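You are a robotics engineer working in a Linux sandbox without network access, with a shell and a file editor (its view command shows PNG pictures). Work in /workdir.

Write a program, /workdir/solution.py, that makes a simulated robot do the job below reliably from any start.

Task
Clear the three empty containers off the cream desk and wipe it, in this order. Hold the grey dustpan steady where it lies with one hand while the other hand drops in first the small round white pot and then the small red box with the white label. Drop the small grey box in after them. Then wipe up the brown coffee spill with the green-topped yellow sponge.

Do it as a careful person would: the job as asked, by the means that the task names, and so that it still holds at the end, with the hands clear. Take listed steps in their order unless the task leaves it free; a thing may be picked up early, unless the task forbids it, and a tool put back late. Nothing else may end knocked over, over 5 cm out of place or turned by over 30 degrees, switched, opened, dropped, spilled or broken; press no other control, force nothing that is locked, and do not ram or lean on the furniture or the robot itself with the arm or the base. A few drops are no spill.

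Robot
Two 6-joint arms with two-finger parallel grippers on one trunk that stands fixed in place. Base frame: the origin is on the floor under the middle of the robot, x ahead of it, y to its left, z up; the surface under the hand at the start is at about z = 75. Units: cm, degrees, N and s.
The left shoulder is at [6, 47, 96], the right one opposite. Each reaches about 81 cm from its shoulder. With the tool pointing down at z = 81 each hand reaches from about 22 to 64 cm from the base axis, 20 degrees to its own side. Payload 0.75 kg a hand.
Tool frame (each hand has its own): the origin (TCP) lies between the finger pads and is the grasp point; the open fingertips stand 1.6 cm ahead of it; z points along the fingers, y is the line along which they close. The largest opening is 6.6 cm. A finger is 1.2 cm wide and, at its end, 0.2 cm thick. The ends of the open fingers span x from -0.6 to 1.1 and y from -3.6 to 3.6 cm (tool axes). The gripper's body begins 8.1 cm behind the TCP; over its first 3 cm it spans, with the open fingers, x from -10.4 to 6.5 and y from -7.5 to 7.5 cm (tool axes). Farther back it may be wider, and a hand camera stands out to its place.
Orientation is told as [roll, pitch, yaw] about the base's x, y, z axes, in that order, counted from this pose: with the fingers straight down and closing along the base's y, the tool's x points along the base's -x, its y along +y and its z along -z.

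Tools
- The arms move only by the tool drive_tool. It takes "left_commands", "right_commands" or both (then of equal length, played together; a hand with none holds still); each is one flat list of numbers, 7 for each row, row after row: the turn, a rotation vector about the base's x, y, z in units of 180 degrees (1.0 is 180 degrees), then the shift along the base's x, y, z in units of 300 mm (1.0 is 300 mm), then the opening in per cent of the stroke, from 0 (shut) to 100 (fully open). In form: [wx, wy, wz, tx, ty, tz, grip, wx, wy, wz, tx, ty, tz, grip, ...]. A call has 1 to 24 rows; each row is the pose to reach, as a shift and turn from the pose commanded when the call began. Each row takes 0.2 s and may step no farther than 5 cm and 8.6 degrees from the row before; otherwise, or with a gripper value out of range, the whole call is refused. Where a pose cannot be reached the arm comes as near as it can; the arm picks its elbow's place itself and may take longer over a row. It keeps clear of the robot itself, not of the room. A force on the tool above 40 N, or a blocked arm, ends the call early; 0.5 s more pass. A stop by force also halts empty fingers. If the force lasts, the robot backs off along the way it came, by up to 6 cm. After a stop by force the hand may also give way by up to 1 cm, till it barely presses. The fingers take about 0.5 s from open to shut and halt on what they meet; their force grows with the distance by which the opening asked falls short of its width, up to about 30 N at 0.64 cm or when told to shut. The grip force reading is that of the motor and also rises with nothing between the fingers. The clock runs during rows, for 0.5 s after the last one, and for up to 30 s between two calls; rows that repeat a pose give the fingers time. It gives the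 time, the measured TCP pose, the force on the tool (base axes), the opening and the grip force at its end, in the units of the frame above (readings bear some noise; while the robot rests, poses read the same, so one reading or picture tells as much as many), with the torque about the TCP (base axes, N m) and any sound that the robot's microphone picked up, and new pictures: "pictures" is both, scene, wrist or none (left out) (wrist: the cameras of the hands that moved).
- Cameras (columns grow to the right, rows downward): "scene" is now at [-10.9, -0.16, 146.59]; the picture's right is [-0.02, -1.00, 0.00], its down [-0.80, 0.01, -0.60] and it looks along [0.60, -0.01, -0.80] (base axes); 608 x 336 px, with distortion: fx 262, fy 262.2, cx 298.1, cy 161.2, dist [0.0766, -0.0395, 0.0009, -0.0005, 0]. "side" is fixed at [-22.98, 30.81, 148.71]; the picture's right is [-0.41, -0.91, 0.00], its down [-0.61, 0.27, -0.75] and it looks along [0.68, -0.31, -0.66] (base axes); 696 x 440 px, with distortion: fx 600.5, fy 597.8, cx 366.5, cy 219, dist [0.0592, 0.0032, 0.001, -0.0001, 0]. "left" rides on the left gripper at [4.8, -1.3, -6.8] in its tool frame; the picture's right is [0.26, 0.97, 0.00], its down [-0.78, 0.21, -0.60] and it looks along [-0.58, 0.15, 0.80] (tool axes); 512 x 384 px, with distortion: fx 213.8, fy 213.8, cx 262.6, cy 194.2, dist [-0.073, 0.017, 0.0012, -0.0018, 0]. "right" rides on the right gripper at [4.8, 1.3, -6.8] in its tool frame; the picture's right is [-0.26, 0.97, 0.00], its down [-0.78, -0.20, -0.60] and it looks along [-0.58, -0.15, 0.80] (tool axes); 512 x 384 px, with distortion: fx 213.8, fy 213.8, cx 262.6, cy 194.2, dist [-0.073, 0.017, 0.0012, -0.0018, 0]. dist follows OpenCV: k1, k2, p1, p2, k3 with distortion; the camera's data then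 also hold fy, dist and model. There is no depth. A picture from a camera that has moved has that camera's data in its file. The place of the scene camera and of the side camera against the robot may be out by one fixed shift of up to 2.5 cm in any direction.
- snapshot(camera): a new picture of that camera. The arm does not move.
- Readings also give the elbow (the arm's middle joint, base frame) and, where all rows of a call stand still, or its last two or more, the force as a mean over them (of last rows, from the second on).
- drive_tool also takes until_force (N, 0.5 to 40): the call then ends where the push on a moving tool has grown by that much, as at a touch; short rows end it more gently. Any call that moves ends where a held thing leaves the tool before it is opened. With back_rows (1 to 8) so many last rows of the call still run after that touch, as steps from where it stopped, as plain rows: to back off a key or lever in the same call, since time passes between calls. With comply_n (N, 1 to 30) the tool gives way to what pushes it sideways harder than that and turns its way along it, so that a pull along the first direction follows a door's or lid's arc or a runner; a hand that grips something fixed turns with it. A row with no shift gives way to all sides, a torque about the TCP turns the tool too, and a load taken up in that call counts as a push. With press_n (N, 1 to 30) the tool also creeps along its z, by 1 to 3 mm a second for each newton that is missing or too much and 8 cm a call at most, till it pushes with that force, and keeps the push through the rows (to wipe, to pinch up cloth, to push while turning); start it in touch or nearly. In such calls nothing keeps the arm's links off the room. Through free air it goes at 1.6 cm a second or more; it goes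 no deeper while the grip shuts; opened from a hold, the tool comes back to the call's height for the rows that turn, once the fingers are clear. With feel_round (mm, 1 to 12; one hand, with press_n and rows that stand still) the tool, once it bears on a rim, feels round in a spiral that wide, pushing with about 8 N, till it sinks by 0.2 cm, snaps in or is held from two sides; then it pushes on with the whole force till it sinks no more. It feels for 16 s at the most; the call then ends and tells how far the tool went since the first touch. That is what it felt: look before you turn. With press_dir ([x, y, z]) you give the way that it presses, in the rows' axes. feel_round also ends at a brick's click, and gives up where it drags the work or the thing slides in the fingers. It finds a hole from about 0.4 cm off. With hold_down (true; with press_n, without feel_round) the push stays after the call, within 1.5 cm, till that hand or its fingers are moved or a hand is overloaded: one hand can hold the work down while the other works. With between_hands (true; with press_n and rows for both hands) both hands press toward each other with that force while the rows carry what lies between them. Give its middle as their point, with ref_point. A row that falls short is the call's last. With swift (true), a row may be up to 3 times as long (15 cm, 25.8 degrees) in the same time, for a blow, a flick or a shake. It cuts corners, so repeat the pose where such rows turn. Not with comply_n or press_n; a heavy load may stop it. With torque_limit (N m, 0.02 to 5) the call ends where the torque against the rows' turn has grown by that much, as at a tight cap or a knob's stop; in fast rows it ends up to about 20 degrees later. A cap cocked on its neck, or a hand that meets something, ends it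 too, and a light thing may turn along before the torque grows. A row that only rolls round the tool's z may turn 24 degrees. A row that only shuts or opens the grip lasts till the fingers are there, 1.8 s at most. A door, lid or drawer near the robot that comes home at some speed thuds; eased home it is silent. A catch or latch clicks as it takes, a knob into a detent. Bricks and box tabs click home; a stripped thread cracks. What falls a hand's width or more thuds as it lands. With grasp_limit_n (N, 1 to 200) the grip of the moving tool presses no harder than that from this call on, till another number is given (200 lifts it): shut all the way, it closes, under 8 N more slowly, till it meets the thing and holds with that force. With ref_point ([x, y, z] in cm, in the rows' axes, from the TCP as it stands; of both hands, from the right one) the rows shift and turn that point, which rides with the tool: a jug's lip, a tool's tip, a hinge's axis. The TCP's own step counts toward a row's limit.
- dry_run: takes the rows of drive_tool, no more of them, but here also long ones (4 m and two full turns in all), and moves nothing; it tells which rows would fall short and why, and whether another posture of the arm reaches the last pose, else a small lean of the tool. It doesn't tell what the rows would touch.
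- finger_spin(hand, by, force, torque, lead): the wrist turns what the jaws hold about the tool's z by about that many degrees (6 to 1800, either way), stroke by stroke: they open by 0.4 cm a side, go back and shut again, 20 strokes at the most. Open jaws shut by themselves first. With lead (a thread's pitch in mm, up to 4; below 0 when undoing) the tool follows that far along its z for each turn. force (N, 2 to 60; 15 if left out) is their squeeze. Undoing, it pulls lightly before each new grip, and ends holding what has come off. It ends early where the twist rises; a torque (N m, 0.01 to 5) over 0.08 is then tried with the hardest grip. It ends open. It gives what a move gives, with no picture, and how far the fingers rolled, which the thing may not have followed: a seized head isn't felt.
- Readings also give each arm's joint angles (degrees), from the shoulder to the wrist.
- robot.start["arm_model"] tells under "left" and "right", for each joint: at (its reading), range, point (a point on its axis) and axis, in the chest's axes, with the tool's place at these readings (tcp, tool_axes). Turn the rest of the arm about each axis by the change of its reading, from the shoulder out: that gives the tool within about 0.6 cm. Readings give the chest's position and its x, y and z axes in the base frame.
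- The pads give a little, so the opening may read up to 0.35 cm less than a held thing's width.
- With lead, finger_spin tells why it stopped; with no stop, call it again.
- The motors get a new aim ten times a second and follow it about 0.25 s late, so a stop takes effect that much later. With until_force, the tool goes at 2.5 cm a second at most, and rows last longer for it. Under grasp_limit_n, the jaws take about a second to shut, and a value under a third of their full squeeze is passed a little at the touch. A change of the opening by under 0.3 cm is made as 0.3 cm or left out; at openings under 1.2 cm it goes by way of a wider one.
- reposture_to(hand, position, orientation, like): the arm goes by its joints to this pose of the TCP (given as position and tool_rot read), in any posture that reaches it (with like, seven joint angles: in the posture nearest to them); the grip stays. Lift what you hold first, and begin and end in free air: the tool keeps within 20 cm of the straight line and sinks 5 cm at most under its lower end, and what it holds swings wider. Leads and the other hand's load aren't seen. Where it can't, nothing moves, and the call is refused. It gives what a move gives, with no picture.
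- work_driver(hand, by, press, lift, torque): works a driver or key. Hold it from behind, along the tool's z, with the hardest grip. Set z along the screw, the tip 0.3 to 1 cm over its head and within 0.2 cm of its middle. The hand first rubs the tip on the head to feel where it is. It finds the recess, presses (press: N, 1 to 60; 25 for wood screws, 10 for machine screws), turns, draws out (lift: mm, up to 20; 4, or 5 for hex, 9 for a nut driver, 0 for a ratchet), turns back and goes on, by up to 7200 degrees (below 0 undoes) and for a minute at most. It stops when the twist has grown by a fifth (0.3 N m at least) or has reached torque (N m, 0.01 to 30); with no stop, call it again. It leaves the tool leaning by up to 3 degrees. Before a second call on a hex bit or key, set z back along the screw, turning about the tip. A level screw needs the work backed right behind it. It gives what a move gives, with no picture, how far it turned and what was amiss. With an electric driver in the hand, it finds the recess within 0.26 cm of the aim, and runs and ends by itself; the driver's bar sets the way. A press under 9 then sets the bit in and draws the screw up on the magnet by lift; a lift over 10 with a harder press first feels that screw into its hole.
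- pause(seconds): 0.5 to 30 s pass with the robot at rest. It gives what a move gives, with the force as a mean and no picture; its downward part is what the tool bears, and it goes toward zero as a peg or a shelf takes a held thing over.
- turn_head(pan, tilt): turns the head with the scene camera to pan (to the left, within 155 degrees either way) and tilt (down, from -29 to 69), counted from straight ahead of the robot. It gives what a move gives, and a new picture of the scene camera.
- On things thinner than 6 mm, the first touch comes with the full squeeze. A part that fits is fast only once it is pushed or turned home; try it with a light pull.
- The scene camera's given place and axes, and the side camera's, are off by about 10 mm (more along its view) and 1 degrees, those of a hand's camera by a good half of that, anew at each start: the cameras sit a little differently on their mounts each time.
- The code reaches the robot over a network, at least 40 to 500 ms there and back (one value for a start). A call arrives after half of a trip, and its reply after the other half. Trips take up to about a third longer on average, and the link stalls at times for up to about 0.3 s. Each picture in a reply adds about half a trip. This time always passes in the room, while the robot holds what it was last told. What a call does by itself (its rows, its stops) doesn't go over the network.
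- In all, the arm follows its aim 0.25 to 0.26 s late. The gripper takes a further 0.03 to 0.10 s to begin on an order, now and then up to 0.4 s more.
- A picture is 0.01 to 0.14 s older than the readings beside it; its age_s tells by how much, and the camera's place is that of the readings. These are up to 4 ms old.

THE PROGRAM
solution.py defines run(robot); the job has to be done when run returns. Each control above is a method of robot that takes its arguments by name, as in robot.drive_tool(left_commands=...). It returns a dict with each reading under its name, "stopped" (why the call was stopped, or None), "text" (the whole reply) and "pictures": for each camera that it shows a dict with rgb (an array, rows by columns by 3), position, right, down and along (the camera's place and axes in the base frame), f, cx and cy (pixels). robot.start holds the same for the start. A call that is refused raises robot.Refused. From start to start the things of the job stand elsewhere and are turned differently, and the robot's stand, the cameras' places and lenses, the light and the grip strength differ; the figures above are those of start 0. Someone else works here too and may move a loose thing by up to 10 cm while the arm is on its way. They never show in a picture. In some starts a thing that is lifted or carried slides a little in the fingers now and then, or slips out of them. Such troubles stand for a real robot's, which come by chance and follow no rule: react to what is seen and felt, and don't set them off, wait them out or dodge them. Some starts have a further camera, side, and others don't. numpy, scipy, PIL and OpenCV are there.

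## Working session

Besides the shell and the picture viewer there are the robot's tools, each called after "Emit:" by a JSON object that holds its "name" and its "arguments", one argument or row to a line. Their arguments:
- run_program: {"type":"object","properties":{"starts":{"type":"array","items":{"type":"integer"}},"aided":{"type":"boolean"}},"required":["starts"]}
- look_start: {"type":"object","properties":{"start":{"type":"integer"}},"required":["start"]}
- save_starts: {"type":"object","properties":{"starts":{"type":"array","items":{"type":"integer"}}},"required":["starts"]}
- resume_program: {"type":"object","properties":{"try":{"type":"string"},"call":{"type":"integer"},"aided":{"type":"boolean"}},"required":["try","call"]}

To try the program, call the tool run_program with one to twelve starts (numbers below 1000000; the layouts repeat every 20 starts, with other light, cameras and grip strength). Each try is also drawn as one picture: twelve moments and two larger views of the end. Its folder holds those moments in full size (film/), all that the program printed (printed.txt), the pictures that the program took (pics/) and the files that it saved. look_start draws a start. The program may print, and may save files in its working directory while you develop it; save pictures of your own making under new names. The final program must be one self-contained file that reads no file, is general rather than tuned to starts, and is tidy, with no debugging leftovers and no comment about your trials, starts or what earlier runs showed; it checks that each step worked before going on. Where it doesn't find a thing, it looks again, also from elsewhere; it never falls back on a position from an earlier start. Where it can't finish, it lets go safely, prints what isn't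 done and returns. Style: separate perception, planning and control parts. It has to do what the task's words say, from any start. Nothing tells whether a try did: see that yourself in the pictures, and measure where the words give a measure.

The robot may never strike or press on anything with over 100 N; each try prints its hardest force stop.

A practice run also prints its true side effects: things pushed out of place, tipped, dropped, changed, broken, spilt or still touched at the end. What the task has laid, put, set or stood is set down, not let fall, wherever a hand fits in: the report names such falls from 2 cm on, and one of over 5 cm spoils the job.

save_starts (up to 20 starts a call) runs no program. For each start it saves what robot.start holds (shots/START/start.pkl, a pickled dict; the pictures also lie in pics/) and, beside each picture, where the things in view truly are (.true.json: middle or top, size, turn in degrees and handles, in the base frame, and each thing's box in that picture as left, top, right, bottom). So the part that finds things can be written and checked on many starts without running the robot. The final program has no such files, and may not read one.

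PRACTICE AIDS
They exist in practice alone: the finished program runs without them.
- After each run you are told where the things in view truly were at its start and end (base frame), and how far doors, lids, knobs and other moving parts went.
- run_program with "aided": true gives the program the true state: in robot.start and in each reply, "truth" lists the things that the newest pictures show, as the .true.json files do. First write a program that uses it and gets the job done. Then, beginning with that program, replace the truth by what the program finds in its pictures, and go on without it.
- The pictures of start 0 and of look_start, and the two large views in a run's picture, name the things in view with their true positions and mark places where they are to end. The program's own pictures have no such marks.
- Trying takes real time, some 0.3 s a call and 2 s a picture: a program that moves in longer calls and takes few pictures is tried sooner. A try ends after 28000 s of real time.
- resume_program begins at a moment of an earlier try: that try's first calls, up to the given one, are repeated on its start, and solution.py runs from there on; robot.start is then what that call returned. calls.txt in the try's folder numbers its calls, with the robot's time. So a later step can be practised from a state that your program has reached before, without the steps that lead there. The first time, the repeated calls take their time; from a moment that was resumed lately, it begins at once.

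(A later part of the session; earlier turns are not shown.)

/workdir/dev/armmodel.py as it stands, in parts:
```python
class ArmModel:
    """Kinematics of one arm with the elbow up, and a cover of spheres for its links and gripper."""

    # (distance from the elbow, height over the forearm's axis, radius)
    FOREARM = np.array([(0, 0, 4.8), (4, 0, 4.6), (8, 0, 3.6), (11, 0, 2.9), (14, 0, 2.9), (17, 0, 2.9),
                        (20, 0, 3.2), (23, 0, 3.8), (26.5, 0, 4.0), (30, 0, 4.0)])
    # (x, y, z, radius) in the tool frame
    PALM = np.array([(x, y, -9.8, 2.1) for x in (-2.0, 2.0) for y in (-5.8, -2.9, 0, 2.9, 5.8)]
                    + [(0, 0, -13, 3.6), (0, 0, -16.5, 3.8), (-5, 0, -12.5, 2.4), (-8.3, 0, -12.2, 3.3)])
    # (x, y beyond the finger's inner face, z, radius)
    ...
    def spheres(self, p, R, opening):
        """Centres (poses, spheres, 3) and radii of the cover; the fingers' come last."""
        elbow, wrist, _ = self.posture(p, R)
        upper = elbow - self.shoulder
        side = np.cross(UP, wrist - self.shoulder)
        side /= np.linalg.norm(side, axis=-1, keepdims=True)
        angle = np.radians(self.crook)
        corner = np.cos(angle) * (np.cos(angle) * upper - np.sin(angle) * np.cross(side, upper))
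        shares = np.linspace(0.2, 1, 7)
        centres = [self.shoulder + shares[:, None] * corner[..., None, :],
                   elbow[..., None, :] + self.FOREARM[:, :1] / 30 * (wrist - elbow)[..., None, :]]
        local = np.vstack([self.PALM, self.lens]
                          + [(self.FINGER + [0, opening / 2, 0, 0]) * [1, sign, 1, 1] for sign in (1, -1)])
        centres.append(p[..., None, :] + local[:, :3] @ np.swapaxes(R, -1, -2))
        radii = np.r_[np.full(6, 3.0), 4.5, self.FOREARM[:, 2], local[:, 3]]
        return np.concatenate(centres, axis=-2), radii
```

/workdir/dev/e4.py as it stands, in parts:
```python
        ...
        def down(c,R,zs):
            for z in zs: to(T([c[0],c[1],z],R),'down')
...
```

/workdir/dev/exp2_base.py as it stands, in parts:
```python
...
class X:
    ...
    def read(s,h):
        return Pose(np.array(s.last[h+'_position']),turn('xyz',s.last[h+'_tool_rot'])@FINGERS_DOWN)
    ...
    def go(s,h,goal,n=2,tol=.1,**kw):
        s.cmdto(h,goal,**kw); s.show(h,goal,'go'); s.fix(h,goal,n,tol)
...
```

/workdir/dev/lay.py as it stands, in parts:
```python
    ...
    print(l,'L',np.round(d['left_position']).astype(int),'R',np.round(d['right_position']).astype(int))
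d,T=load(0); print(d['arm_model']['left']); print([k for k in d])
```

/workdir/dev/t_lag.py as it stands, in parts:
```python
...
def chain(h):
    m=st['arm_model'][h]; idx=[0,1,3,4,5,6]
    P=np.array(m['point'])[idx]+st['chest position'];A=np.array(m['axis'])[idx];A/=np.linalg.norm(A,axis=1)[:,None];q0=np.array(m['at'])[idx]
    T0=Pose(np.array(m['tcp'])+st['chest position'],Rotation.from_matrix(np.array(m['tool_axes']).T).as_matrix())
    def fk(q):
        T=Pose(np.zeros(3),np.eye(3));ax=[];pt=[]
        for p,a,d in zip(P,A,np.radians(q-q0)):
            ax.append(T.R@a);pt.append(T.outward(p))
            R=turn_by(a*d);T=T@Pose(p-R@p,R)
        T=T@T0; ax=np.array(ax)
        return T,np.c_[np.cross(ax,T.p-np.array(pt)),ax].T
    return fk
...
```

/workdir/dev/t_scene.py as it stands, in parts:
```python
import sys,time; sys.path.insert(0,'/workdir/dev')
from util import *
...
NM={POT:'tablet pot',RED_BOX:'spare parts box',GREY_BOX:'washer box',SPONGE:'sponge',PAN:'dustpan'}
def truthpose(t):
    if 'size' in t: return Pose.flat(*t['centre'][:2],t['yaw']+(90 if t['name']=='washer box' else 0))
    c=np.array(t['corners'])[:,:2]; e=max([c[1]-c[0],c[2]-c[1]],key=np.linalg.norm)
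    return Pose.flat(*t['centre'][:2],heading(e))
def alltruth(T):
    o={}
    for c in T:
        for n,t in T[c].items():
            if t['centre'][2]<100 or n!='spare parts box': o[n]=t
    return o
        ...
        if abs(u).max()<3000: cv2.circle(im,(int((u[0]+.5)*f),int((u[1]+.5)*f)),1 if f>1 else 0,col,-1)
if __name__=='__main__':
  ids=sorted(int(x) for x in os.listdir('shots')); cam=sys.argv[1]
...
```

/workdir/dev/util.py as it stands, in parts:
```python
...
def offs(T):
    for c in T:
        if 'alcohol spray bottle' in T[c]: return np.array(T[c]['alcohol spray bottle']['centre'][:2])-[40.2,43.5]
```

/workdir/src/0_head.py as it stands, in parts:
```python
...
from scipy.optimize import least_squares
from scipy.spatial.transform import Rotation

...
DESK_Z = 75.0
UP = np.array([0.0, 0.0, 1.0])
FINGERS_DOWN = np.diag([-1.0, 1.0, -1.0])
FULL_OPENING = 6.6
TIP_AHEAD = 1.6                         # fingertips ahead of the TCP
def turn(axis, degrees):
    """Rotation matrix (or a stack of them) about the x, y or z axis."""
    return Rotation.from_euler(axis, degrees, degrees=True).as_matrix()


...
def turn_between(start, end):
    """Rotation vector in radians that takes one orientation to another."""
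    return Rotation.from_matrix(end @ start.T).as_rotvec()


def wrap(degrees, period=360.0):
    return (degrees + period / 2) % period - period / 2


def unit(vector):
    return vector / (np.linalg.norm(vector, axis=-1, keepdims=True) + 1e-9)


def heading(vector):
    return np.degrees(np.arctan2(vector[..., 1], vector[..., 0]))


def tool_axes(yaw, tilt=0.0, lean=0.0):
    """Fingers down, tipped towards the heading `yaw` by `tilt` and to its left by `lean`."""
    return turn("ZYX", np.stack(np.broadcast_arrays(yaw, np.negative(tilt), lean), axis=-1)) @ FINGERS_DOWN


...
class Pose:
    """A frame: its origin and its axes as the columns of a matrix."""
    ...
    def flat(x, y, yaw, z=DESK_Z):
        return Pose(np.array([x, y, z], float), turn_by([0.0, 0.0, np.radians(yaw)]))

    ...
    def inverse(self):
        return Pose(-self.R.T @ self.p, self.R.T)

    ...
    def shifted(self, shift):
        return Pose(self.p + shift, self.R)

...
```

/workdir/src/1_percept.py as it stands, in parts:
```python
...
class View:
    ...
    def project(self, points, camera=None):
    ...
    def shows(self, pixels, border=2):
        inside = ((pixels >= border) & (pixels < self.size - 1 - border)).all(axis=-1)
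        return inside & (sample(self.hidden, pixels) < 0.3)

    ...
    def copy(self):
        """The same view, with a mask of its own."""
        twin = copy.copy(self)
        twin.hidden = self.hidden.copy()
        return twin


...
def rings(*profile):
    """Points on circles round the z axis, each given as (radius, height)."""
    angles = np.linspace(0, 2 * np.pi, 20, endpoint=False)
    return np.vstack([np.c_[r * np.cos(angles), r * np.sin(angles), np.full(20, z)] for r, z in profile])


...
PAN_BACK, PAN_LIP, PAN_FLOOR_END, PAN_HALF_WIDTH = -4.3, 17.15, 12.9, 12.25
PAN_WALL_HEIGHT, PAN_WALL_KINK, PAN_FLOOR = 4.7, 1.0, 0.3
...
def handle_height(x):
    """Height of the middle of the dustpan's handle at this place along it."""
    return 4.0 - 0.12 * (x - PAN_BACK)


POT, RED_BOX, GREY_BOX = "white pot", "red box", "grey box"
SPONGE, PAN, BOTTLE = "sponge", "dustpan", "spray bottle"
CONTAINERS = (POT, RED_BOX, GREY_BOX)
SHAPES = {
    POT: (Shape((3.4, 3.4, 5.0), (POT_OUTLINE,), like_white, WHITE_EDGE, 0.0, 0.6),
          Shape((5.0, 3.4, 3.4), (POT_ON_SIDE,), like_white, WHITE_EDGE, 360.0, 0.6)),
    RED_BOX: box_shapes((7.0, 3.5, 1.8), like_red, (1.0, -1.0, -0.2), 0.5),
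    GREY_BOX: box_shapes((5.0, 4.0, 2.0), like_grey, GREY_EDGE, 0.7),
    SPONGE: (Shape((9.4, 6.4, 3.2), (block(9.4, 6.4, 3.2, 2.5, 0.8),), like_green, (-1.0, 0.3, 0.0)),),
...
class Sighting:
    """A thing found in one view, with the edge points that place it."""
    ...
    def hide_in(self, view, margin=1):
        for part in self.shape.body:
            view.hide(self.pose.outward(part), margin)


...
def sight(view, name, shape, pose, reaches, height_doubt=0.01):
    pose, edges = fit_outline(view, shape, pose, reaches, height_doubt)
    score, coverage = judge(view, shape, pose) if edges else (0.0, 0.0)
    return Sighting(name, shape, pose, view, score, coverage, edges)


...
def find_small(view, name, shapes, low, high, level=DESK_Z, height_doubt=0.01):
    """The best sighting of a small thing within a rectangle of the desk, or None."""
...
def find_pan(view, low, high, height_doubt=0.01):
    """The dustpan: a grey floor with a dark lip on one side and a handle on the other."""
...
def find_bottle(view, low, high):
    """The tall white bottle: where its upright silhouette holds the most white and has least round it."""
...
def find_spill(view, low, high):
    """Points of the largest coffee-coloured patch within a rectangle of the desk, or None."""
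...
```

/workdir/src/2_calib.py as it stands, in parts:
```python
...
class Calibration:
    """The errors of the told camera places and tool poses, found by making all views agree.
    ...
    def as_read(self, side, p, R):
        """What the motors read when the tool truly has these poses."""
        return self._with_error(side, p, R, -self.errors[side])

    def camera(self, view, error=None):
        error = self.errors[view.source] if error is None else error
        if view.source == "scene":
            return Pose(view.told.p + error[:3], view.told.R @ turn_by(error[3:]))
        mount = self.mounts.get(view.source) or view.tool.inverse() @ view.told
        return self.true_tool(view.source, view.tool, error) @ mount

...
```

```bash
cd /workdir; cat > src/3_world.py <<'E'


# ---- What is where ---------------------------------------------------------------------

class World:
    """The things as last seen, the spill, and the desk's corner that places the furniture."""

    SEARCH_ORDER = (PAN, BOTTLE, RED_BOX, SPONGE, GREY_BOX, POT)

    def __init__(self):
        self.things = {}
        self.unseen = set(self.SEARCH_ORDER)    # never found yet, or gone from the known place
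        self.tumbled = set()                    # may rest on another side than at first
        self.cleared = set()                    # lying in the dustpan
        self.corner = None
        self.spill = None

    def area(self, near=(-1.5, -48), far=(43, 1)):
        """A rectangle measured from the desk's corner; by default, the desk's free part."""
        return self.corner + near, self.corner + far

    def place(self, sighting):
        """Note a thing's place; of the turns that look alike, keep the one nearest to the last."""
        pose, period, last = sighting.pose, sighting.shape.period, self.things.get(sighting.name)
        if last is not None:
            yaw = last.pose.yaw + (wrap(pose.yaw - last.pose.yaw, period) if period else 0.0)
            pose = Pose.flat(*pose.p[:2], yaw, pose.p[2])
        self.things[sighting.name] = replace(sighting, pose=pose)
        self.unseen.discard(sighting.name)

    def is_in_pan(self, thing):
        x, y, _ = self.things[PAN].pose.inward(thing.pose.p)
        return PAN_BACK < x < PAN_FLOOR_END - 1.5 and abs(y) < PAN_HALF_WIDTH

    def masked(self, view, *spared):
        """The view with all known things hidden but these."""
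        view = view.copy()
        for name, thing in self.things.items():
            if name not in spared and name not in self.unseen:
                thing.hide_in(view)
        return view

    def search(self, view, name, around=None, reach=0.0):
        """Look for a thing all over the desk, or within `reach` of a point."""
        doubt = 0.01 if view.source == "scene" else 0.7
        if around is not None:
            low, high = around[:2] - reach, around[:2] + reach
        elif name == PAN:
            low, high = self.area((-5, -70), (40, -15))
        else:
            low, high = self.area((4, 0), (28, 20)) if name == BOTTLE else self.area()
        if name == PAN:
            return find_pan(view, low, high, doubt)
        if name == BOTTLE:
            return find_bottle(view, low, high)
        shapes = SHAPES[name] if name in self.tumbled else SHAPES[name][:1]
        return find_small(view, name, shapes, low, high, DESK_Z, doubt)

    def search_pan(self, view, name, around=None, reach=12.0):
        """Look for a container on the dustpan's floor."""
        pan = self.things[PAN].pose
        view = self.masked(view, name, PAN)
        around = pan.outward([4.0, 0.0, 0.0]) if around is None else around
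        found = find_in_pan(view, name, pan, around[:2] - reach, around[:2] + reach)
        return found if found and self.is_in_pan(found) else None

    def find_unseen(self, view):
        """Search a view for whatever is missing."""
        for name in sorted(self.unseen, key=self.SEARCH_ORDER.index):
            masked = self.masked(view, name)
            found = self.search(masked, name, self.things[name].pose.p, 13) if name in self.things else None
            found = found or self.search(masked, name)
            if found:
                self.place(found)
        if self.spill is None:
            self.spill = find_spill(self.masked(view), *self.area((1, -45), (43, -1)))

    def notice_moves(self, view):
        """Follow up each thing whose known place shows empty in a view."""
        doubt = 0.01 if view.source == "scene" else 0.5
        for name in self.SEARCH_ORDER:
            if name in self.unseen or name in self.cleared or name == BOTTLE:
                continue
            thing = self.things[name]
            if view.camera.inward(thing.middle)[2] < 6:
                continue
            masked = self.masked(view, name, *(self.cleared if name == PAN else ()))
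            again = sight(masked, name, thing.shape, thing.pose, (0.9, 0.6, 0.4, 0.2), doubt)
            if again.coverage < 0.6:
                continue
            if again.score < 0.35 or np.linalg.norm((again.pose.p - thing.pose.p)[:2]) > 1.5:
                self.unseen.add(name)
                found = self.search(masked, name, thing.pose.p, 13)
                if found:
                    self.place(found)

    def sightings_near_known_places(self, view, reach):
        """All things that a view shows close to where they are known to be, for calibration."""
        view, sightings = view.copy(), []
        for name in self.SEARCH_ORDER:
            if name in self.unseen or name == BOTTLE:
                continue
            thing = self.things[name]
            if not view.shows(view.project(thing.middle), -40):
                continue
            low, high = thing.pose.p[:2] - reach, thing.pose.p[:2] + reach
            doubt = 0.01 if view.source == "scene" else 0.3 * reach
            found = (find_pan(view, low, high, doubt) if name == PAN
                     else find_small(view, name, (thing.shape,), low, high, DESK_Z, doubt))
            if found and (not thing.shape.period
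                          or abs(wrap(found.pose.yaw - thing.pose.yaw, thing.shape.period)) < 25):
                found.hide_in(view)
                sightings.append(found)
        return sightings
E
cat > src/4_plan.py <<'E'


# ======================================================================================
# Planning
# ======================================================================================

SIDES = ("left", "right")
OTHER = dict(zip(SIDES, SIDES[::-1]))
LOOK_DISTANCES = (9.0, 4.5)             # how far short of a grasp the hand stops to look
CARRY_LIFT = 9.0
TRAVEL_SAG = 2.0                        # how far the soft arm may hang below a route


class ArmModel:
    """Kinematics of one arm with the elbow up, and a cover of spheres for its links and gripper."""

    # (distance from the elbow, radius)
    FOREARM = np.array([(0, 5.3), (4, 4.6), (8, 3.6), (11, 2.9), (14, 2.9), (17, 2.9), (20, 3.2),
                        (23, 4.0), (26.5, 4.2), (30, 4.0)])
    # (x, y, z, radius) in the tool frame
    PALM = np.array([(x, y, -9.8, 2.1) for x in (-2.0, 2.0) for y in (-5.8, -2.9, 0, 2.9, 5.8)]
                    + [(0, 0, -13, 3.6), (0, 0, -16.5, 3.8), (-5, 0, -12.3, 2.4), (-8.8, 0, -11.3, 3.6)])
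    # (x, y beyond the finger's inner face, z, radius)
    FINGER = np.array([(0.25, 0.1, 1.15, 0.5), (0.25, 0.3, 0.3, 0.7), (0.15, 0.7, -0.8, 1.0),
                       (0, 1.3, -2.3, 1.4), (0, 1.9, -4.2, 1.8), (0, 2.0, -6.5, 2.1)])

    def __init__(self, side, start):
        model = start["arm_model"][side]
        points = np.array(model["point"]) + start["chest position"]
        self.side, self.shoulder = side, points[1]
        self.upper, self.fore = np.linalg.norm(points[3] - points[1]), np.linalg.norm(points[5] - points[3])
        self.hand = np.linalg.norm(np.array(model["tcp"]) - model["point"][5])
        rise, outward = points[3] - points[1], unit((points[5] - points[1])[:2])
        self.crook = np.degrees(np.arctan2(rise[:2] @ outward, rise[2])) - model["at"][1]
        self.lowest_rise = 90 - self.crook - model["range"][1][1]
        self.lens = np.array([4.9, -1.3 if side == "left" else 1.3, -7.0, 1.7])

    def _joints(self, p, R):
        """For stacks of tool poses: elbows, wrists, and the upper arm's rise in radians."""
        wrist = p - self.hand * R[..., 2]
        span = wrist - self.shoulder
        length = np.linalg.norm(span, axis=-1)
        cosine = (self.upper ** 2 + length ** 2 - self.fore ** 2) / (2 * self.upper * length)
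        rise = np.arcsin(span[..., 2] / length) + np.arccos(cosine.clip(-1, 1))
        upper = np.cos(rise)[..., None] * unit(span * [1, 1, 0]) + np.sin(rise)[..., None] * UP
        return self.shoulder + self.upper * upper, wrist, rise

    def slack(self, p, R):
        """How far each pose is from the end of the arm's range: cm of reach, or tens of degrees."""
        elbow, wrist, rise = self._joints(p, R)
        span, forearm = wrist - self.shoulder, unit(wrist - elbow)
        hinge = unit(np.cross(forearm, R[..., 2]))

        def angle(a, b):
            return np.degrees(np.arccos((a * b).sum(axis=-1).clip(-1, 1)))

        pitch = angle(forearm, R[..., 2])
        spare = [np.degrees(rise) - self.lowest_rise, pitch - 15, 124 - pitch,
                 100 - angle(hinge, unit(np.cross(UP, span))), 160 - angle(hinge, R[..., 1])]
        return np.min([self.upper + self.fore - 0.3 - np.linalg.norm(span, axis=-1),
                       np.linalg.norm(span[..., :2], axis=-1) - 12, np.min(spare, axis=0) / 10], axis=0)

    def spheres(self, p, R, opening):
        """Centres (poses, spheres, 3) and radii of the cover; the fingers' come last."""
        elbow, wrist, _ = self._joints(p, R)
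        upper, side = elbow - self.shoulder, unit(np.cross(UP, wrist - self.shoulder))
        crook = np.radians(self.crook)
        bend = np.cos(crook) * (np.cos(crook) * upper - np.sin(crook) * np.cross(side, upper))
        local = np.vstack([self.PALM, self.lens]
                          + [(self.FINGER + [0, opening / 2, 0, 0]) * [1, sign, 1, 1] for sign in (1, -1)])
        centres = [self.shoulder + np.linspace(0.2, 1, 7)[:, None] * bend[..., None, :],
                   elbow[..., None, :] + self.FOREARM[:, :1] / 30 * (wrist - elbow)[..., None, :],
                   p[..., None, :] + local[:, :3] @ np.swapaxes(R, -1, -2)]
        return np.concatenate(centres, axis=-2), np.r_[np.full(6, 3.0), 5.0, self.FOREARM[:, 1], local[:, 3]]

    def coordinates(self, p, R):
        """Poses as distance and bearing from the shoulder, height, yaw from that bearing, tilt, lean."""
        reach = p - self.shoulder
        yaw, pitch, lean = np.moveaxis(Rotation.from_matrix(R @ FINGERS_DOWN).as_euler("ZYX", True), -1, 0)
        return np.stack([np.linalg.norm(reach[..., :2], axis=-1), heading(reach), p[..., 2],
                         wrap(yaw - heading(reach)), -pitch, lean], axis=-1)

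    def poses(self, coordinates):
        distance, bearing, z, yaw, tilt, lean = np.moveaxis(coordinates, -1, 0)
        level = distance[..., None] * turn("z", bearing)[..., :2, 0] + self.shoulder[:2]
        return np.concatenate([level, z[..., None]], axis=-1), tool_axes(bearing + yaw, tilt, lean)

    def strain(self, p, R):
        """A cost for postures far from the one in which the hand works best."""
        _, _, _, yaw, tilt, lean = np.moveaxis(self.coordinates(p, R), -1, 0)
        return (yaw / 70) ** 2 + 3 * (abs(yaw) / 100) ** 6 + ((tilt - 8) / 28) ** 2 + (lean / 30) ** 2


@dataclass(frozen=True)
class Solid:
    """A box to keep `margin` away from; `rounding` widens it into an upright cylinder."""
    pose: Pose
    half: tuple
    margin: float
    rounding: float = 0.0

    @staticmethod
    def spanning(frame, xs, ys, zs, margin, rounding=0.0):
        spans = np.array([xs, ys, zs], float)
        return Solid(Pose(frame.outward(spans.mean(axis=1)), frame.R), np.ptp(spans, axis=1) / 2, margin, rounding)

    def distance(self, points):
        x, y, z = np.moveaxis(abs(self.pose.inward(points)) - self.half, -1, 0)
        level = np.hypot(x.clip(0), y.clip(0)) + np.maximum(x, y).clip(max=0) - self.rounding
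        return np.hypot(level.clip(0), z.clip(0)) + np.maximum(level, z).clip(max=0) - self.margin


# Fixed furniture as x, y and z spans, measured from the desk's near left corner.
FURNITURE = {
    "instruments": ((9, 70), (17, 70), (0, 33)),
    "tray on the instruments": ((22, 70), (17, 70), (33, 40)),
    "keyboard": ((44.5, 58), (-41, -3), (0, 1.8)),
    "shelf post": ((42.5, 45), (-46, -43.5), (0, 55)),
    "mouse": ((41, 52), (-57, -50), (0, 4)),
    "computer": ((25.3, 66), (-79, -62.4), (0, 35.3)),
    "shelf": ((39.5, 70), (-61, 15), (38.5, 65)),
}
ROBOT_TABLE = Solid.spanning(Pose.flat(0, 0, 0), (-40, 17.6), (-70, 70), (-20, 8.3), 0.3)


def solids_of(thing):
    frame, (length, width, height) = thing.pose, thing.shape.size
    if thing.name == BOTTLE:
        return [Solid.spanning(frame, (0, 0), (0, 0), zs, 1.0, radius)
                for zs, radius in (((0, 12), 3.75), ((12, 18), 2.8), ((18, 24), 5.0))]
    if thing.name == PAN:
        slope = np.degrees(np.arctan2(PAN_WALL_HEIGHT, PAN_LIP - PAN_WALL_KINK))
        taper = frame @ Pose(np.array([PAN_WALL_KINK, 0, PAN_WALL_HEIGHT]), turn("y", slope))
        walls = [Solid.spanning(frame, (PAN_BACK, PAN_BACK + 1.3), (-PAN_HALF_WIDTH, PAN_HALF_WIDTH),
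                                (0, PAN_WALL_HEIGHT), 0.5)]
        for sign in (1, -1):
            ys = (sign * (PAN_HALF_WIDTH - 0.3), sign * PAN_HALF_WIDTH)
            walls += [Solid.spanning(frame, (PAN_BACK, PAN_WALL_KINK), ys, (0, PAN_WALL_HEIGHT), 0.5),
                      Solid.spanning(taper, (0, 16.8), ys, (-5, 0), 0.5)]
        return walls + [Solid.spanning(frame, (-PAN_LIP, PAN_BACK), (-1.1, 1.1), (3.1, 6.3), 0.3)]
    if not thing.shape.period:
        return [Solid.spanning(frame, (0, 0), (0, 0), (0, height), 0.3, width / 2)]
    return [Solid.spanning(frame, (-length / 2, length / 2), (-width / 2, width / 2), (0, height), 0.3)]


@dataclass(frozen=True)
class Load:
    """A thing in the fingers, and its pose in the tool frame."""
    name: str
    shape: Shape
    held: Pose

    @property
    def points(self):
        length, width, height = self.shape.size
        if not self.shape.period:
            return self.held.outward(rings((width / 2, 0))[::2])
        xs, ys = (np.linspace(-side / 2, side / 2, int(side / 1.8) + 2) for side in (length, width))
        return self.held.outward([(x, y, 0) for x in xs for y in ys if x in xs[[0, -1]] or y in ys[[0, -1]]])

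    @property
    def width(self):
        """The opening at which the fingers hold it."""
        across = abs(self.held.R[1]) if self.shape.period else np.array([0, 1, 0])
        return self.shape.size[int(across.argmax())]


class Space:
    """The free space round one arm."""

    def __init__(self, arm, calibration, solids, other_arm=None):
        self.arm, self.calibration, self.solids, self.other_arm = arm, calibration, solids, other_arm

    def slack(self, p, R):
        return self.arm.slack(*self.calibration.as_read(self.arm.side, p, R))

    def gaps(self, p, R, opening, load=None):
        """For each pose, the room (cm) that is left: in reach, to the desk, to each obstacle."""
        centres, radii = self.arm.spheres(p, R, opening)
        above_fingers = slice(0, -2 * len(self.arm.FINGER))
        gaps = [self.slack(p, R), (centres[..., 2] - radii)[:, above_fingers].min(axis=1) - DESK_Z - 0.8,
                (ROBOT_TABLE.distance(centres) - radii)[:, 10:].min(axis=1)]
        if load is not None:
            points = load.points
            centres = np.concatenate([centres, p[:, None] + points @ np.swapaxes(R, 1, 2)], axis=1)
            radii = np.r_[radii, np.full(len(points), 0.2)]
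        gaps += [(solid.distance(centres) - radii).min(axis=1) for solid in self.solids]
        if self.other_arm is not None:
            others, other_radii = self.other_arm
            apart = cdist(centres.reshape(-1, 3), others) - other_radii
            gaps.append((apart.min(axis=1).reshape(len(p), -1) - radii).min(axis=1) - 2.0)
        return np.stack(gaps, axis=1)

    def costs(self, paths, opening, load=None):
        """For paths of equally many poses: how cramped each is; infinite where it can't be taken."""
        p, R = (np.array([[getattr(pose, part) for pose in path] for path in paths]) for part in "pR")
        count = p.shape[1]
        costs = np.full(len(paths), np.inf)
        reached = self.slack(p.reshape(-1, 3), R.reshape(-1, 3, 3)).reshape(-1, count).min(axis=1) > 0
        if reached.any():
            p, R = p[reached], R[reached]
            gaps = self.gaps(p.reshape(-1, 3), R.reshape(-1, 3, 3), opening, load)
            gaps = gaps.reshape(len(p), count, -1).min(axis=1)
            cramped = 0.8 * ((2.0 - gaps).clip(0) ** 2).sum(axis=1) + self.arm.strain(p[:, -1], R[:, -1])
            costs[reached] = np.where(gaps.min(axis=1) > 0, cramped, np.inf)
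        return costs

    def route(self, start, goal, opening, load=None):
        """Closely spaced poses from start to goal that keep clear even if the arm sags; or None."""
        ends = [self.arm.coordinates(pose.p, pose.R) for pose in (start, goal)]
        per_step = np.array([2.5, 2.5, 2.5, 5.0, 5.0, 5.0])
        detours = np.random.default_rng(0).uniform([-18, -14, 0, 0, -15, 0], [3, 14, 22, 0, 15, 0], (240, 2, 6))
        detours *= np.linspace(0.2, 1, len(detours))[:, None, None]
        lifts = [[(0, 0, max(0, top - end[2]), 0, 0, 0) for end in ends]
                 for top in max(ends[0][2], ends[1][2]) + np.array([0, 3, 6, 10])]
        for detour in [np.zeros((2, 6)), *np.array(lifts), *detours]:
            corners = [ends[0], *(ends + detour), ends[1]]
            steps = np.vstack([corners[0]] + [np.linspace(a, b, int(np.ceil(abs((b - a) / per_step).max())) + 1)[1:]
                                              for a, b in zip(corners, corners[1:])])
            p, R = self.arm.poses(steps)
            gaps = np.minimum(self.gaps(p, R, opening, load), self.gaps(p - TRAVEL_SAG * UP, R, opening, load))
            wanted = np.r_[0.0, 0.0, np.full(gaps.shape[1] - 2, 1.0)]
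            for end in (0, -1):
                away = np.linalg.norm(p - p[end], axis=1)[:, None]
                wanted = np.minimum(wanted, gaps[end] - 0.3 + 0.15 * away)
            if (gaps >= wanted).all():
                return [Pose(*pose) for pose in zip(p, R)]
        return None


@dataclass(frozen=True)
class Grasp:
    """Tool poses in a thing's frame: two to look from, then those that lead to the grip."""
    path: tuple
    opening: float = FULL_OPENING
    cost: float = 0.0

    @staticmethod
    def entering(*poses, opening=FULL_OPENING, cost=0.0):
        back = unit(UP - poses[0].R[:, 2])
        return Grasp(tuple(poses[0].shifted(d * back) for d in LOOK_DISTANCES) + poses, opening, cost)

    def on(self, thing):
        return [thing.pose @ pose for pose in self.path]

    def load(self, thing, tool=None):
        """The thing as the fingers will hold it: they centre it between them as they close."""
        held = self.path[-1].inverse() if tool is None else tool.inverse() @ thing.pose
        return Load(thing.name, thing.shape, held.shifted(-held.p * [0, 1, 0]))


def container_grasps(shape):
    """Grips across a container's sides, with the fingertips level and clear of the desk."""
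    length, width, height = shape.size
    tips_at, pads_at = max(0.35, height / 2 - 1.6), TIP_AHEAD - min(1.8, 0.45 * height)
    if shape.period:
        ways = [(yaw + skew, side, abs(skew) / 6) for yaw, side in ((0, width), (180, width), (90, length), (270, length))
                for skew in (0, -12, 12) if side < 5.3]
    else:
        ways = [(yaw, width, 0.0) for yaw in range(0, 360, 15)]
    for (yaw, side, cost), tilt in itertools.product(ways, (-15, 0, 12, 22, 30, 37, 44, 50)):
        R = tool_axes(yaw, tilt)
        p = -R @ [0.25, 0, pads_at]
        p[2] = tips_at - (FINGERTIP @ R.T)[:, 2].min()
        cost += max(0.0, side - 4.2)
        yield Grasp.entering(Pose(p, R), cost=cost)
        if side < 4.2:
            yield Grasp.entering(Pose(p, R), opening=side + 1.6, cost=cost + 1.5)


def handle_grasps():
    for x, yaw, tilt, lean in itertools.product((-9.0, -11.5, -14.0), (0, 180), (-15, 0, 15, 30, 45),
                                                (-30, -15, 0, 15, 30)):
        R = turn("z", yaw) @ turn("x", lean) @ tool_axes(0, tilt)
        yield Grasp.entering(Pose(np.array([x, 0, handle_height(x)]) - R @ [0.2, 0, 0], R),
                             cost=((x + 11) / 6) ** 2 + (lean / 25) ** 2)


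def sponge_grasps(shape):
    """The sponge is all but as wide as the open hand. So one finger goes down beside it first,
    the hand leaning, and nudges it along while the hand rights itself and the other finger comes down."""
    _, width, height = shape.size
    for yaw, side, tilt, rest in itertools.product((0, 180), (1, -1), (0, 12, 24, 34), (0, 6)):
        poses = []
        for out, z, lean in ((0.7, height - 0.9, 15), (0.1, height - 0.9, 15), (-0.4, height - 0.9, 15),
                             (-0.6, height - 0.9, 12), (-0.8, height - 0.9, 9), (-1.0, height - 0.9, 6),
                             (-1.15, height - 1.0, 3), (-1.25, height - 1.2, 0), (-1.25, 1.2, 0)):
            R = turn("z", yaw) @ turn("x", -side * max(lean, rest)) @ tool_axes(0, tilt)
            tip = turn("z", yaw) @ [np.tan(np.radians(tilt)), side * (width / 2 + out), z - rest / 20]
            poses.append(Pose(tip - R @ [0.25, side * FULL_OPENING / 2, TIP_AHEAD], R))
        yield Grasp.entering(*poses, cost=rest / 4)


class Planner:
    """Chooses where to look from, how to grip, and where to let go."""

    def __init__(self, arms, calibration, world):
        self.arms, self.calibration, self.world = arms, calibration, world

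    def space(self, side, other_tool=None, without=()):
        """The room for an arm, the other arm's tool being at a pose, with some things left out."""
        world, solids = self.world, []
        if world.corner is not None:
            solids += [Solid.spanning(Pose.flat(*world.corner, 0), *spans, 1.5) for spans in FURNITURE.values()]
        for name, thing in world.things.items():
            if name not in without:
                solids += solids_of(thing)
            elif name == PAN:
                solids += solids_of(thing)[:-1]
        other = other_tool and self.arms[OTHER[side]].spheres(other_tool.p, other_tool.R, 4.0)
        return Space(self.arms[side], self.calibration, solids, other)

    def parking(self, side):
        """High up and drawn in, out of the head camera's way."""
        coordinates = (19.0, -50.0, 113.0, 0, 0, 0) if side == "left" else (22.0, 32.0, 112.0, 0, 0, 0)
        return Pose(*self.arms[side].poses(np.array(coordinates)))

    def viewpoint(self, space, point, distance, twist=0.0):
        """A tool pose whose camera has a point in clear view, about `distance` ahead of the TCP."""
        bearing = heading(point - space.arm.shoulder)
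        poses, extras = [], []
        for yaw, tilt, angle, farther in itertools.product(range(-60, 61, 15), (-12, 0, 15, 30, 45),
                                                           (12, 20, 32), (0, 3, 6)):
            R = tool_axes(bearing + yaw, tilt)
            ray = (distance + farther + 7) * np.array([-np.sin(np.radians(angle)), 0, np.cos(np.radians(angle))])
            poses.append([Pose(point - R @ (space.arm.lens[:3] + ray), R)])
            extras.append(((yaw - twist) / 20) ** 2 + ((angle - 12) / 12) ** 2 + farther / 3)
        sagged = [[pose.shifted(-(TRAVEL_SAG + 2) * UP), pose] for pose, in poses]
        costs = space.costs(sagged, FULL_OPENING) + extras
        return poses[costs.argmin()][0] if np.isfinite(costs.min()) else None

    def rated_grasps(self, space, thing, grasps):
        """The possible ones among some grasps, with their full cost, the best first."""
        grasps, rated = list(grasps), []
        for opening in {grasp.opening for grasp in grasps}:
            group = [grasp for grasp in grasps if grasp.opening == opening]
            paths = [grasp.on(thing) for grasp in group]
            costs = space.costs([[path[-1].shifted(CARRY_LIFT * UP)] + path for path in paths], opening)
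            rated += [replace(g, cost=g.cost + cost) for g, cost in zip(group, costs) if np.isfinite(cost)]
        return sorted(rated, key=lambda grasp: grasp.cost)

    def release(self, space, load):
        """(cost, tool pose) to set a load down in the dustpan, or None."""
        pan, tool = self.world.things[PAN].pose, load.held.inverse()
        spots = pan.outward([(x, y, PAN_FLOOR) for x in np.arange(-0.6, 9.1, 1.6) for y in np.arange(-9, 9.1, 1.5)])
        aims = heading(spots - space.arm.shoulder) - heading(-tool.R[:, 0])
        extras = (pan.inward(spots)[:, 0] - 6).clip(0) ** 2 / 6
        for drop in (0.5, 1.1, 1.7):
            options = [(Pose.flat(*spot[:2], aim + twist, spot[2] + drop) @ tool, extra + drop)
                       for spot, aim, extra in zip(spots, aims, extras) for twist in (-45, -22, 0, 22, 45)]
            paths = [[pose.shifted(CARRY_LIFT * UP), pose.shifted(3 * UP), pose] for pose, _ in options]
            costs = space.costs(paths, load.width + 1.6, load) + [extra for _, extra in options]
            if np.isfinite(costs.min()):
                return costs.min(), options[costs.argmin()][0]
        return None

    def transfers(self, side, other_tool, name):
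        """Ways to get a container into the dustpan, the best first: (cost, grasp, release pose)."""
        thing, space = self.world.things[name], self.space(side, other_tool, (name,))
        ways, releases = [], {}
        for grasp in self.rated_grasps(space, thing, container_grasps(thing.shape)):
            load = grasp.load(thing)
            key = (round(load.held.R[2, 2], 2), load.held.R[0, 2] > 0, load.width)
            if key not in releases:
                releases[key] = self.release(space, load)
            if releases[key]:
                ways.append((grasp.cost + releases[key][0], grasp, releases[key][1]))
        return sorted(ways, key=lambda way: way[0])

    def holds(self, names):
        """Ways to hold the dustpan that leave the other hand room for these containers: (side, grasp)."""
        pan, rated = self.world.things[PAN], []
        for side in SIDES:
            grasps = self.rated_grasps(self.space(side, None, (PAN,)), pan, handle_grasps())
            ways = grasps and [self.transfers(OTHER[side], None, name) for name in names]
            if not ways or not all(ways):
                continue
            poses = [pose for name, ((_, grasp, release), *_) in zip(names, ways)
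                     for pose in (*grasp.on(self.world.things[name]), release, release.shifted(CARRY_LIFT * UP))]
            centres, radii = self.arms[OTHER[side]].spheres(np.array([pose.p for pose in poses]),
                                                            np.array([pose.R for pose in poses]), FULL_OPENING)
            for grasp in grasps:
                tool = grasp.on(pan)[-1]
                own, own_radii = self.arms[side].spheres(tool.p, tool.R, 4.0)
                gap = (cdist(centres.reshape(-1, 3), own) - own_radii - np.tile(radii, len(poses))[:, None]).min()
                rated.append((grasp.cost + sum(way[0][0] for way in ways) + 0.25 * max(0, 7 - gap) ** 2, side, grasp))
        return [(side, grasp) for _, side, grasp in sorted(rated, key=lambda entry: entry[0])]

    def sponge_grips(self, side, other_tool):
        """Grasps of the sponge, preferring those that nudge it outward: the arm sags as it draws in."""
        sponge = self.world.things[SPONGE]
        outward = unit((sponge.pose.p - self.arms[side].shoulder) * [1, 1, 0])
        grasps = []
        for grasp in sponge_grasps(sponge.shape):
            path = grasp.on(sponge)
            inward = -unit(path[4].p - path[2].p) @ outward
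            grasps.append(replace(grasp, cost=grasp.cost + 8 * max(0.0, inward + 0.1)))
        return self.rated_grasps(self.space(side, other_tool, (SPONGE,)), sponge, grasps)

    def strokes(self, space, load, stain, level):
        """For each lane across a stain, from near to far: tool poses along an arc about the shoulder."""
        arm, tool = space.arm, load.held.inverse()
        offsets = stain - arm.shoulder
        distances, bearings = np.linalg.norm(offsets[:, :2], axis=1), heading(offsets)
        middle, spread = (distances.max() + distances.min()) / 2, max(np.ptp(distances) / 2 - 2.0, 1.0)
        facing, per_cm = heading(-tool.R[:, 0]), np.degrees(1 / middle)
        span = np.arange(bearings.min() - 4.5 * per_cm, bearings.max() + 4.5 * per_cm, per_cm)
        lanes = []
        for distance in middle + spread * np.array([-1.0, 0.0, 1.0]):
            arc = [Pose.flat(*(arm.shoulder + distance * turn("z", bearing)[:, 0])[:2], bearing - facing, level) @ tool
                   for bearing in span]
            clear = np.isfinite(space.costs([[pose.shifted(5 * UP), pose] for pose in arc], FULL_OPENING, load))
            runs = [list(run) for free, run in itertools.groupby(range(len(arc)), clear.__getitem__) if free]
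            if runs and len(max(runs, key=len)) >= 6:
                lanes.append([arc[k] for k in max(runs, key=len)])
        return lanes
E
sed -i 's/^from scipy.spatial.transform import Rotation/from scipy.spatial.distance import cdist\nfrom scipy.spatial.transform import Rotation/' src/0_head.py
cat > dev/t_plan.py <<'E'
import sys,time; sys.path.insert(0,'/workdir/dev')
from t_scene import *
for f in ('2_calib','3_world','4_plan'): exec(open(f'/workdir/src/{f}.py').read())
def setup(s):
    d,T=load(s); A=alltruth(T); o=offs(T)
    arms={h:ArmModel(h,d) for h in SIDES}; cal=Calibration({h:arms[h].shoulder for h in SIDES}); w=World()
    w.corner=o+[24.5,35.4]
    for n in NM: w.place(Sighting(n,SHAPES[n][0],truthpose(A[NM[n]]),None))
    w.place(Sighting(BOTTLE,SHAPES[BOTTLE][0],Pose.flat(*(o+[40.2,44]),0),None))
    w.spill=np.array([[*(o+[36.9,26.8]+[3*np.cos(a),3*np.sin(a)]),75] for a in np.arange(0,6.3,.3)])
    return w,Planner(arms,cal,w)
def desc(P,h,pose): return np.round(P.arms[h].coordinates(pose.p,pose.R)[[0,3,4,5]]).astype(int)
def rl(r): return None if r is None else len(r)
if __name__=='__main__':
  for s in [int(a) for a in sys.argv[1:]] or sorted(int(x) for x in os.listdir('shots')):
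    w,P=setup(s); t0=time.time()
    H=P.holds((POT,RED_BOX))
    if not H: print(s,'NO HOLD'); continue
    h,g=H[0]; ht=g.on(w.things[PAN])[-1]; k=OTHER[h]
    print(s,'hold',h,desc(P,h,ht),'x%.0f c%.1f'%(g.path[-1].p[0],g.cost),'route',rl(P.space(h,P.parking(k)).route(P.parking(h),g.on(w.things[PAN])[0],6.6)),'t%.1f'%(time.time()-t0))
    cur=P.parking(k)
    for n in CONTAINERS:
        t0=time.time(); ways=P.transfers(k,ht,n)
        if not ways and n==GREY_BOX:
            k=OTHER[k]; ht=P.parking(OTHER[k]); cur=P.parking(k); ways=P.transfers(k,ht,n)
        if not ways: print('   ',n,'NO WAY'); continue
        c,g,rel=ways[0]; th=w.things[n]; path=g.on(th); ld=g.load(th)
        r1=P.space(k,ht).route(cur,path[0],6.6); r2=P.space(k,ht,(n,)).route(path[-1].shifted(9*UP),rel.shifted(9*UP),4,ld)
        pp=rel@ld.held; cur=rel.shifted(9*UP)
        print('   ',n[:5],k,'c%.1f+%.1f'%(g.cost,c-g.cost),desc(P,k,path[-1]),'op%.1f'%g.opening,'->',desc(P,k,rel),w.things[PAN].pose.inward(pp.p).round(1),rl(r1),rl(r2),'t%.1f'%(time.time()-t0))
        w.place(replace(th,pose=Pose.flat(*pp.p[:2],pp.yaw,75.3))); w.cleared.add(n)
    G=P.sponge_grips('left',P.parking('right'))
    if not G: print('    NO SPONGE'); continue
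    g=G[0]; sp=w.things[SPONGE]; ld=g.load(sp)
    L=P.strokes(P.space('left',P.parking('right'),(SPONGE,)),ld,w.spill,74.6)
    b=heading(w.spill.mean(0)-P.arms['left'].shoulder)
    print('    sponge c%.1f'%g.cost,desc(P,'left',g.on(sp)[2]),desc(P,'left',g.on(sp)[-1]),rl(P.space('left',P.parking('right')).route(cur if k=='left' else P.parking('left'),g.on(sp)[0],6.6)),[[int(round(np.radians(heading(l[i].p-P.arms['left'].shoulder)-b)*40)) for i in(0,-1)] for l in L])
E
time python dev/t_plan.py
```

```text
0 hold right [ 36 -36  15   0] x-14 c2.4 route 12 t1.4
    white left c0.9+0.8 [ 54 -10  12   0] op6.6 -> [61  0 12  0] [5.8 7.5 0.8] 15 11 t0.6
    red b left c1.0+5.3 [ 40 -54  22   0] op6.6 -> [66  0 22  0] [7.4 1.5 0.8] 13 12 t0.7
    grey  left c5.8+11.6 [59 35 44  0] op6.6 -> [72  0 44  0] [ 9.  -4.5  0.8] 13 14 t1.9
    sponge c2.5 [ 47  29   0 -15] [48 32  0  0] 15 [[-8, 3], [-8, 4], [-8, 4]]
1 hold right [25  0 14 16] x-14 c1.9 route 11 t0.7
    white left c1.6+1.2 [64 -1 22  0] op6.6 -> [63 22 22  0] [5.8 7.5 0.8] 19 14 t0.4
    red b left c1.2+6.3 [ 45 -46  30   0] op6.6 -> [69  0 30  0] [9.  0.  0.8] 16 11 t0.6
    grey  left c4.9+9.0 [68 -7 30  0] op6.6 -> [ 67 -22  30   0] [2.6 4.5 0.8] 14 17 t0.1
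    sponge c0.4 [ 56   4   0 -15] [56  7  0  0] 18 [[-7, 2], [-7, 3], [-7, 4]]
3 hold right [ 61 -46   0  15] x-14 c1.7 route 17 t1.3
    white left c0.4+0.5 [ 60 -21  12   0] op6.6 -> [56  0 12  0] [ 4.2 -4.5  0.8] 18 15 t0.6
    red b left c0.8+1.2 [ 38 -33  12   0] op6.6 -> [ 60 -22  12   0] [7.4 3.  0.8] 9 10 t0.7
    grey  left c4.2+5.7 [64 35 30  0] op6.6 -> [61 22 30  0] [ 1.  -0.   0.8] 19 21 t0.6
    sponge c0.5 [ 54  48  12 -15] [56 47 12  0] 15 [[-8, 3], [-8, 3], [-8, 4]]
4 hold right [ 39 105 -15   0] x-12 c7.4 route 22 t1.3
    white left c0.3+2.1 [57  3 22  0] op6.6 -> [66  0 22  0] [4.2 6.  0.8] 16 8 t0.5
    red b left c1.8+9.8 [50 55 37  0] op6.6 -> [ 70 -22  37   0] [ 4.2 -0.   0.8] 14 21 t0.7
    grey  right c8.4+8.9 [ 72 -13  44   0] op6.6 -> [ 45 -45  44   0] [ 9.  -4.5  0.8] 20 12 t0.2
    sponge c9.9 [47 55 12 15] [45 56 12  6] 17 [[-7, 3], [-7, 4], [-8, 5]]
5 NO HOLD
6 hold left [66 56 45  0] x-9 c5.4 route 20 t1.8
    white pot NO WAY
    red b right c0.9+0.5 [ 59 -39  12   0] op6.6 -> [50  0 12  0] [ 5.8 -0.   0.8] 25 17 t0.7
    grey box NO WAY
    sponge c1.1 [52 -1  0 15] [52 -4  0  0] 15 [[-7, 3], [-7, 4], [-7, 5]]
7 hold right [ 40 -72  29  17] x-11 c3.5 route 16 t1.6
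    white left c0.9+5.5 [56 33 30  0] op6.6 -> [ 68 -22  30   0] [4.2 9.  0.8] 16 12 t0.4
    red b left c6.8+17.9 [ 51 -55  50   0] op6.6 -> [72 22 50  0] [9.  6.  0.8] 9 23 t0.6
    grey  right c6.0+2.4 [70 20 37  0] op6.6 -> [50 45 37  0] [5.8 0.  0.8] 20 10 t1.1
    sponge c0.7 [ 50 -52   0  15] [ 52 -54   0   0] 24 [[-8, 5], [-8, 6], [-8, 7]]
8 hold left [ 65 -25  30   0] x-11 c1.1 route 19 t1.4
    white pot NO WAY
    red box NO WAY
    grey box NO WAY
    sponge c1.9 [ 53 -16   0  15] [ 53 -19   0   6] 21 [[-2, 6], [-2, 6], [-2, 6]]
9 hold right [ 56 -21   0  15] x-12 c0.8 route 15 t0.8
    white left c0.0+1.0 [50 -5 12  0] op6.6 -> [61  0 12  0] [ 5.8 -7.5  0.8] 13 8 t0.6
    red b left c4.3+4.6 [ 43 -93  30   0] op6.6 -> [68  0 30  0] [9.  0.  0.8] 21 20 t0.6
    grey  left c4.0+7.1 [64  2 30  0] op6.6 -> [66 45 30  0] [ 2.6 -3.   0.8] 22 17 t0.6
    sponge c0.1 [ 53  12   0 -15] [53 15  0  0] 14 [[-8, 5], [-8, 6], [-8, 7]]
10 hold left [ 69  73  13 -31] x-14 c7.7 route 20 t1.3
    white right c7.0+2.6 [71 10 44  0] op6.6 -> [47 45 44  0] [5.8 4.5 0.8] 20 11 t0.1
    red b right c3.9+0.6 [ 58 -55   0   0] op6.6 -> [40  0  0  0] [ 4.2 -4.5  0.8] 33 19 t1.4
    grey  right c2.9+10.7 [ 65 -21  22   0] op6.6 -> [ 42 -22  22   0] [ 9.  -7.5  1.4] 15 14 t1.2
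    sponge c1.6 [ 59 -23  12  15] [ 60 -22  12   0] 17 [[-7, 2], [-7, 2], [-7, 3]]
11 hold right [ 60 -45  14  16] x-14 c1.4 route 21 t0.9
    white left c0.3+1.3 [ 56 -18  22   0] op6.6 -> [63  0 22  0] [ 7.4 -6.   0.8] 16 7 t0.5
    red b left c3.2+4.2 [ 49 -80  37   0] op6.6 -> [70  0 37  0] [5.8 3.  0.8] 18 17 t0.5
    grey  left c2.0+10.1 [61 36 30  0] op6.6 -> [66 45 30  0] [ 2.6 -6.   0.8] 17 15 t0.4
    sponge c2.9 [ 50  89  12 -15] [53 86 12  0] 14 [[-8, 3], [-8, 3], [-8, 4]]
12 hold right [ 54 -36   0  15] x-9 c1.1 route 14 t0.6
    white left c1.7+1.3 [ 66 -25  30   0] op6.6 -> [65  0 30  0] [ 5.8 -4.5  0.8] 19 9 t0.3
    red b left c2.3+6.4 [ 55 -46  37   0] op6.6 -> [71  0 37  0] [5.8 3.  0.8] 11 14 t0.5
    grey  left c7.8+10.0 [68 38 37  0] op6.6 -> [ 59 -45  37   0] [ 9.  -9.   0.8] 16 18 t0.3
    sponge c1.9 [ 53 -70   0  15] [ 55 -71   0   0] 15 [[-7, 3], [-7, 4], [-7, 5]]
13 hold left [ 60  51  14 -16] x-14 c3.5 route 17 t1.4
    white right c5.8+2.0 [71 13 37  0] op6.6 -> [49 45 37  0] [5.8 6.  0.8] 20 10 t0.2
    red box NO WAY
    grey  left c3.8+13.5 [63 45 30  0] op6.6 -> [68 22 30  0] [1.  4.5 1.4] 19 12 t0.8
    sponge c0.6 [ 49 -45   0  15] [ 51 -47   0   0] 15 [[-8, 5], [-8, 6], [2, 7]]
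14 hold right [ 30 -45   0  15] x-14 c2.1 route 11 t0.7
    white left c0.8+4.3 [ 59 -27  30   0] op6.6 -> [68  0 30  0] [5.8 9.  0.8] 17 7 t0.4
    red box NO WAY
    grey box NO WAY
    sponge c0.4 [ 53 -36   0  15] [ 54 -38   0   0] 15 [[-7, 3], [-7, 4], [-7, 5]]
15 hold right [ 59 -53   0  15] x-14 c1.7 route 21 t0.9
    white left c0.8+0.9 [ 61 -41  22   0] op6.6 -> [63  0 22  0] [ 5.8 -4.5  0.8] 18 11 t0.5
    red b left c1.7+2.6 [43 40 30  0] op6.6 -> [68  0 30  0] [7.4 6.  0.8] 10 11 t0.7
    grey  left c7.0+4.3 [67  4 30  0] op6.6 -> [67  0 30  0] [ 2.6 -1.5  0.8] 18 15 t0.1
    sponge c4.0 [ 57 -77   0  15] [ 59 -77   0   6] 17 [[-7, 4], [-7, 4], [-7, 5]]
16 hold right [ 42 -48  30   0] x-11 c1.2 route 11 t0.9
    white left c0.3+1.7 [56 21 22  0] op6.6 -> [ 64 -22  22   0] [4.2 7.5 0.8] 16 10 t0.5
    red b left c5.3+8.8 [ 40 -27  30   0] op6.6 -> [70  0 30  0] [5.8 1.5 0.8] 12 13 t0.4
    grey  left c5.4+11.2 [67  1 37  0] op6.6 -> [66 45 37  0] [9.  7.5 2. ] 12 10 t0.6
    sponge c1.8 [ 48  70  12 -15] [51 68 12  0] 12 [[-8, 3], [-8, 3], [-8, 4]]
17 hold right [ 58 -20  13  31] x-12 c2.6 route 15 t0.6
    white left c0.3+2.0 [ 56 -20  22   0] op6.6 -> [66  0 22  0] [ 5.8 -7.5  0.8] 16 10 t0.4
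    red box NO WAY
    grey  left c3.7+6.7 [69 18 37  0] op6.6 -> [70  0 37  0] [ 7.4 -3.   0.8] 13 21 t0.4
    sponge c0.7 [ 50 -52   0  15] [ 52 -54   0   0] 15 [[-4, 3], [-3, 4], [-3, 5]]
18 hold right [ 42 -65  14  16] x-14 c5.3 route 15 t1.1
    white left c0.0+0.6 [57  6 12  0] op6.6 -> [59  0 12  0] [4.2 6.  0.8] 16 9 t0.7
    red b left c1.4+4.5 [45 31 22  0] op6.6 -> [ 65 -22  22   0] [5.8 0.  0.8] 8 12 t0.8
    grey  left c2.1+7.6 [63 52 30  0] op6.6 -> [ 60 -45  30   0] [9.  7.5 0.8] 17 21 t1.7
    sponge c1.4 [ 44 -67   0  15] [ 46 -68   0   0] 11 [[-8, 3], [-8, 4], [-8, 4]]
19 hold left [ 69  90  38 -39] x-9 c11.1 route 20 t1.6
    white right c1.1+0.5 [62  9 12  0] op6.6 -> [48  0 12  0] [5.8 3.  0.8] 17 8 t0.7
    red b right c1.4+0.6 [ 58 -44   0   0] op6.6 -> [42  0  0  0] [ 5.8 -6.   0.8] 17 22 t0.8
    grey  right c3.8+4.5 [70  4 37  0] op6.6 -> [51 45 37  0] [5.8 7.5 0.8] 12 10 t0.2
    sponge c2.2 [ 57 -34  12  15] [ 58 -33  12   0] 16 [[-7, 2], [-7, 2], [-7, 3]]
real	0m51.881s
user	0m50.096s
sys	0m0.582s
```

```bash
cd /workdir; cat > dev/e6.py <<'E'
import re
def run(robot):
    s=robot.start
    for h,y,cases in (('left',8,[(0,0,0,76.9),(-77,0,0,76.9),(-77,22,0,76.9),(-77,0,-10,77.2),(-77,0,-20,77.4),(-90,0,0,76.9),(-90,0,0,79),(-90,0,0,81),(-90,0,0,83),(-90,0,0,85),(-90,0,0,87),(0,30,0,76.9),(0,30,0,80),(0,30,0,84)]),('right',-14,[(0,0,0,80),(0,15,0,80),(0,30,0,80),(0,45,0,80),(90,0,0,76.9)])):
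        c=Pose(np.array(s[h+'_position']),turn('xyz',s[h+'_tool_rot'])@FINGERS_DOWN)
        for yaw,tilt,lean,z in cases:
          for grip in ((100,70) if yaw==-77 else (100,)):
            R=tool_axes(yaw,tilt,lean); w=turn_between(c.R,R)/np.pi; rows=[]
            xs=[36]+list(np.arange(32,12,-1.0))
            for x in xs: rows+=[*w,*((np.array([x,y,z])-c.p)/30),grip]
            r=robot.dry_run(**{h+'_commands':[float(v) for v in rows]})
            m=re.search(r'row (\d+): (.*?); short by ([\d.]+) cm',r['text'])
            print(h,yaw,tilt,lean,z,grip,'x limit',(xs[int(m[1])-1]+float(m[3]),m[2][-12:]) if m else r['text'][:80])
    print(r)
E
cat src/0_head.py dev/e6.py > solution.py
```

```text
(no output)
```

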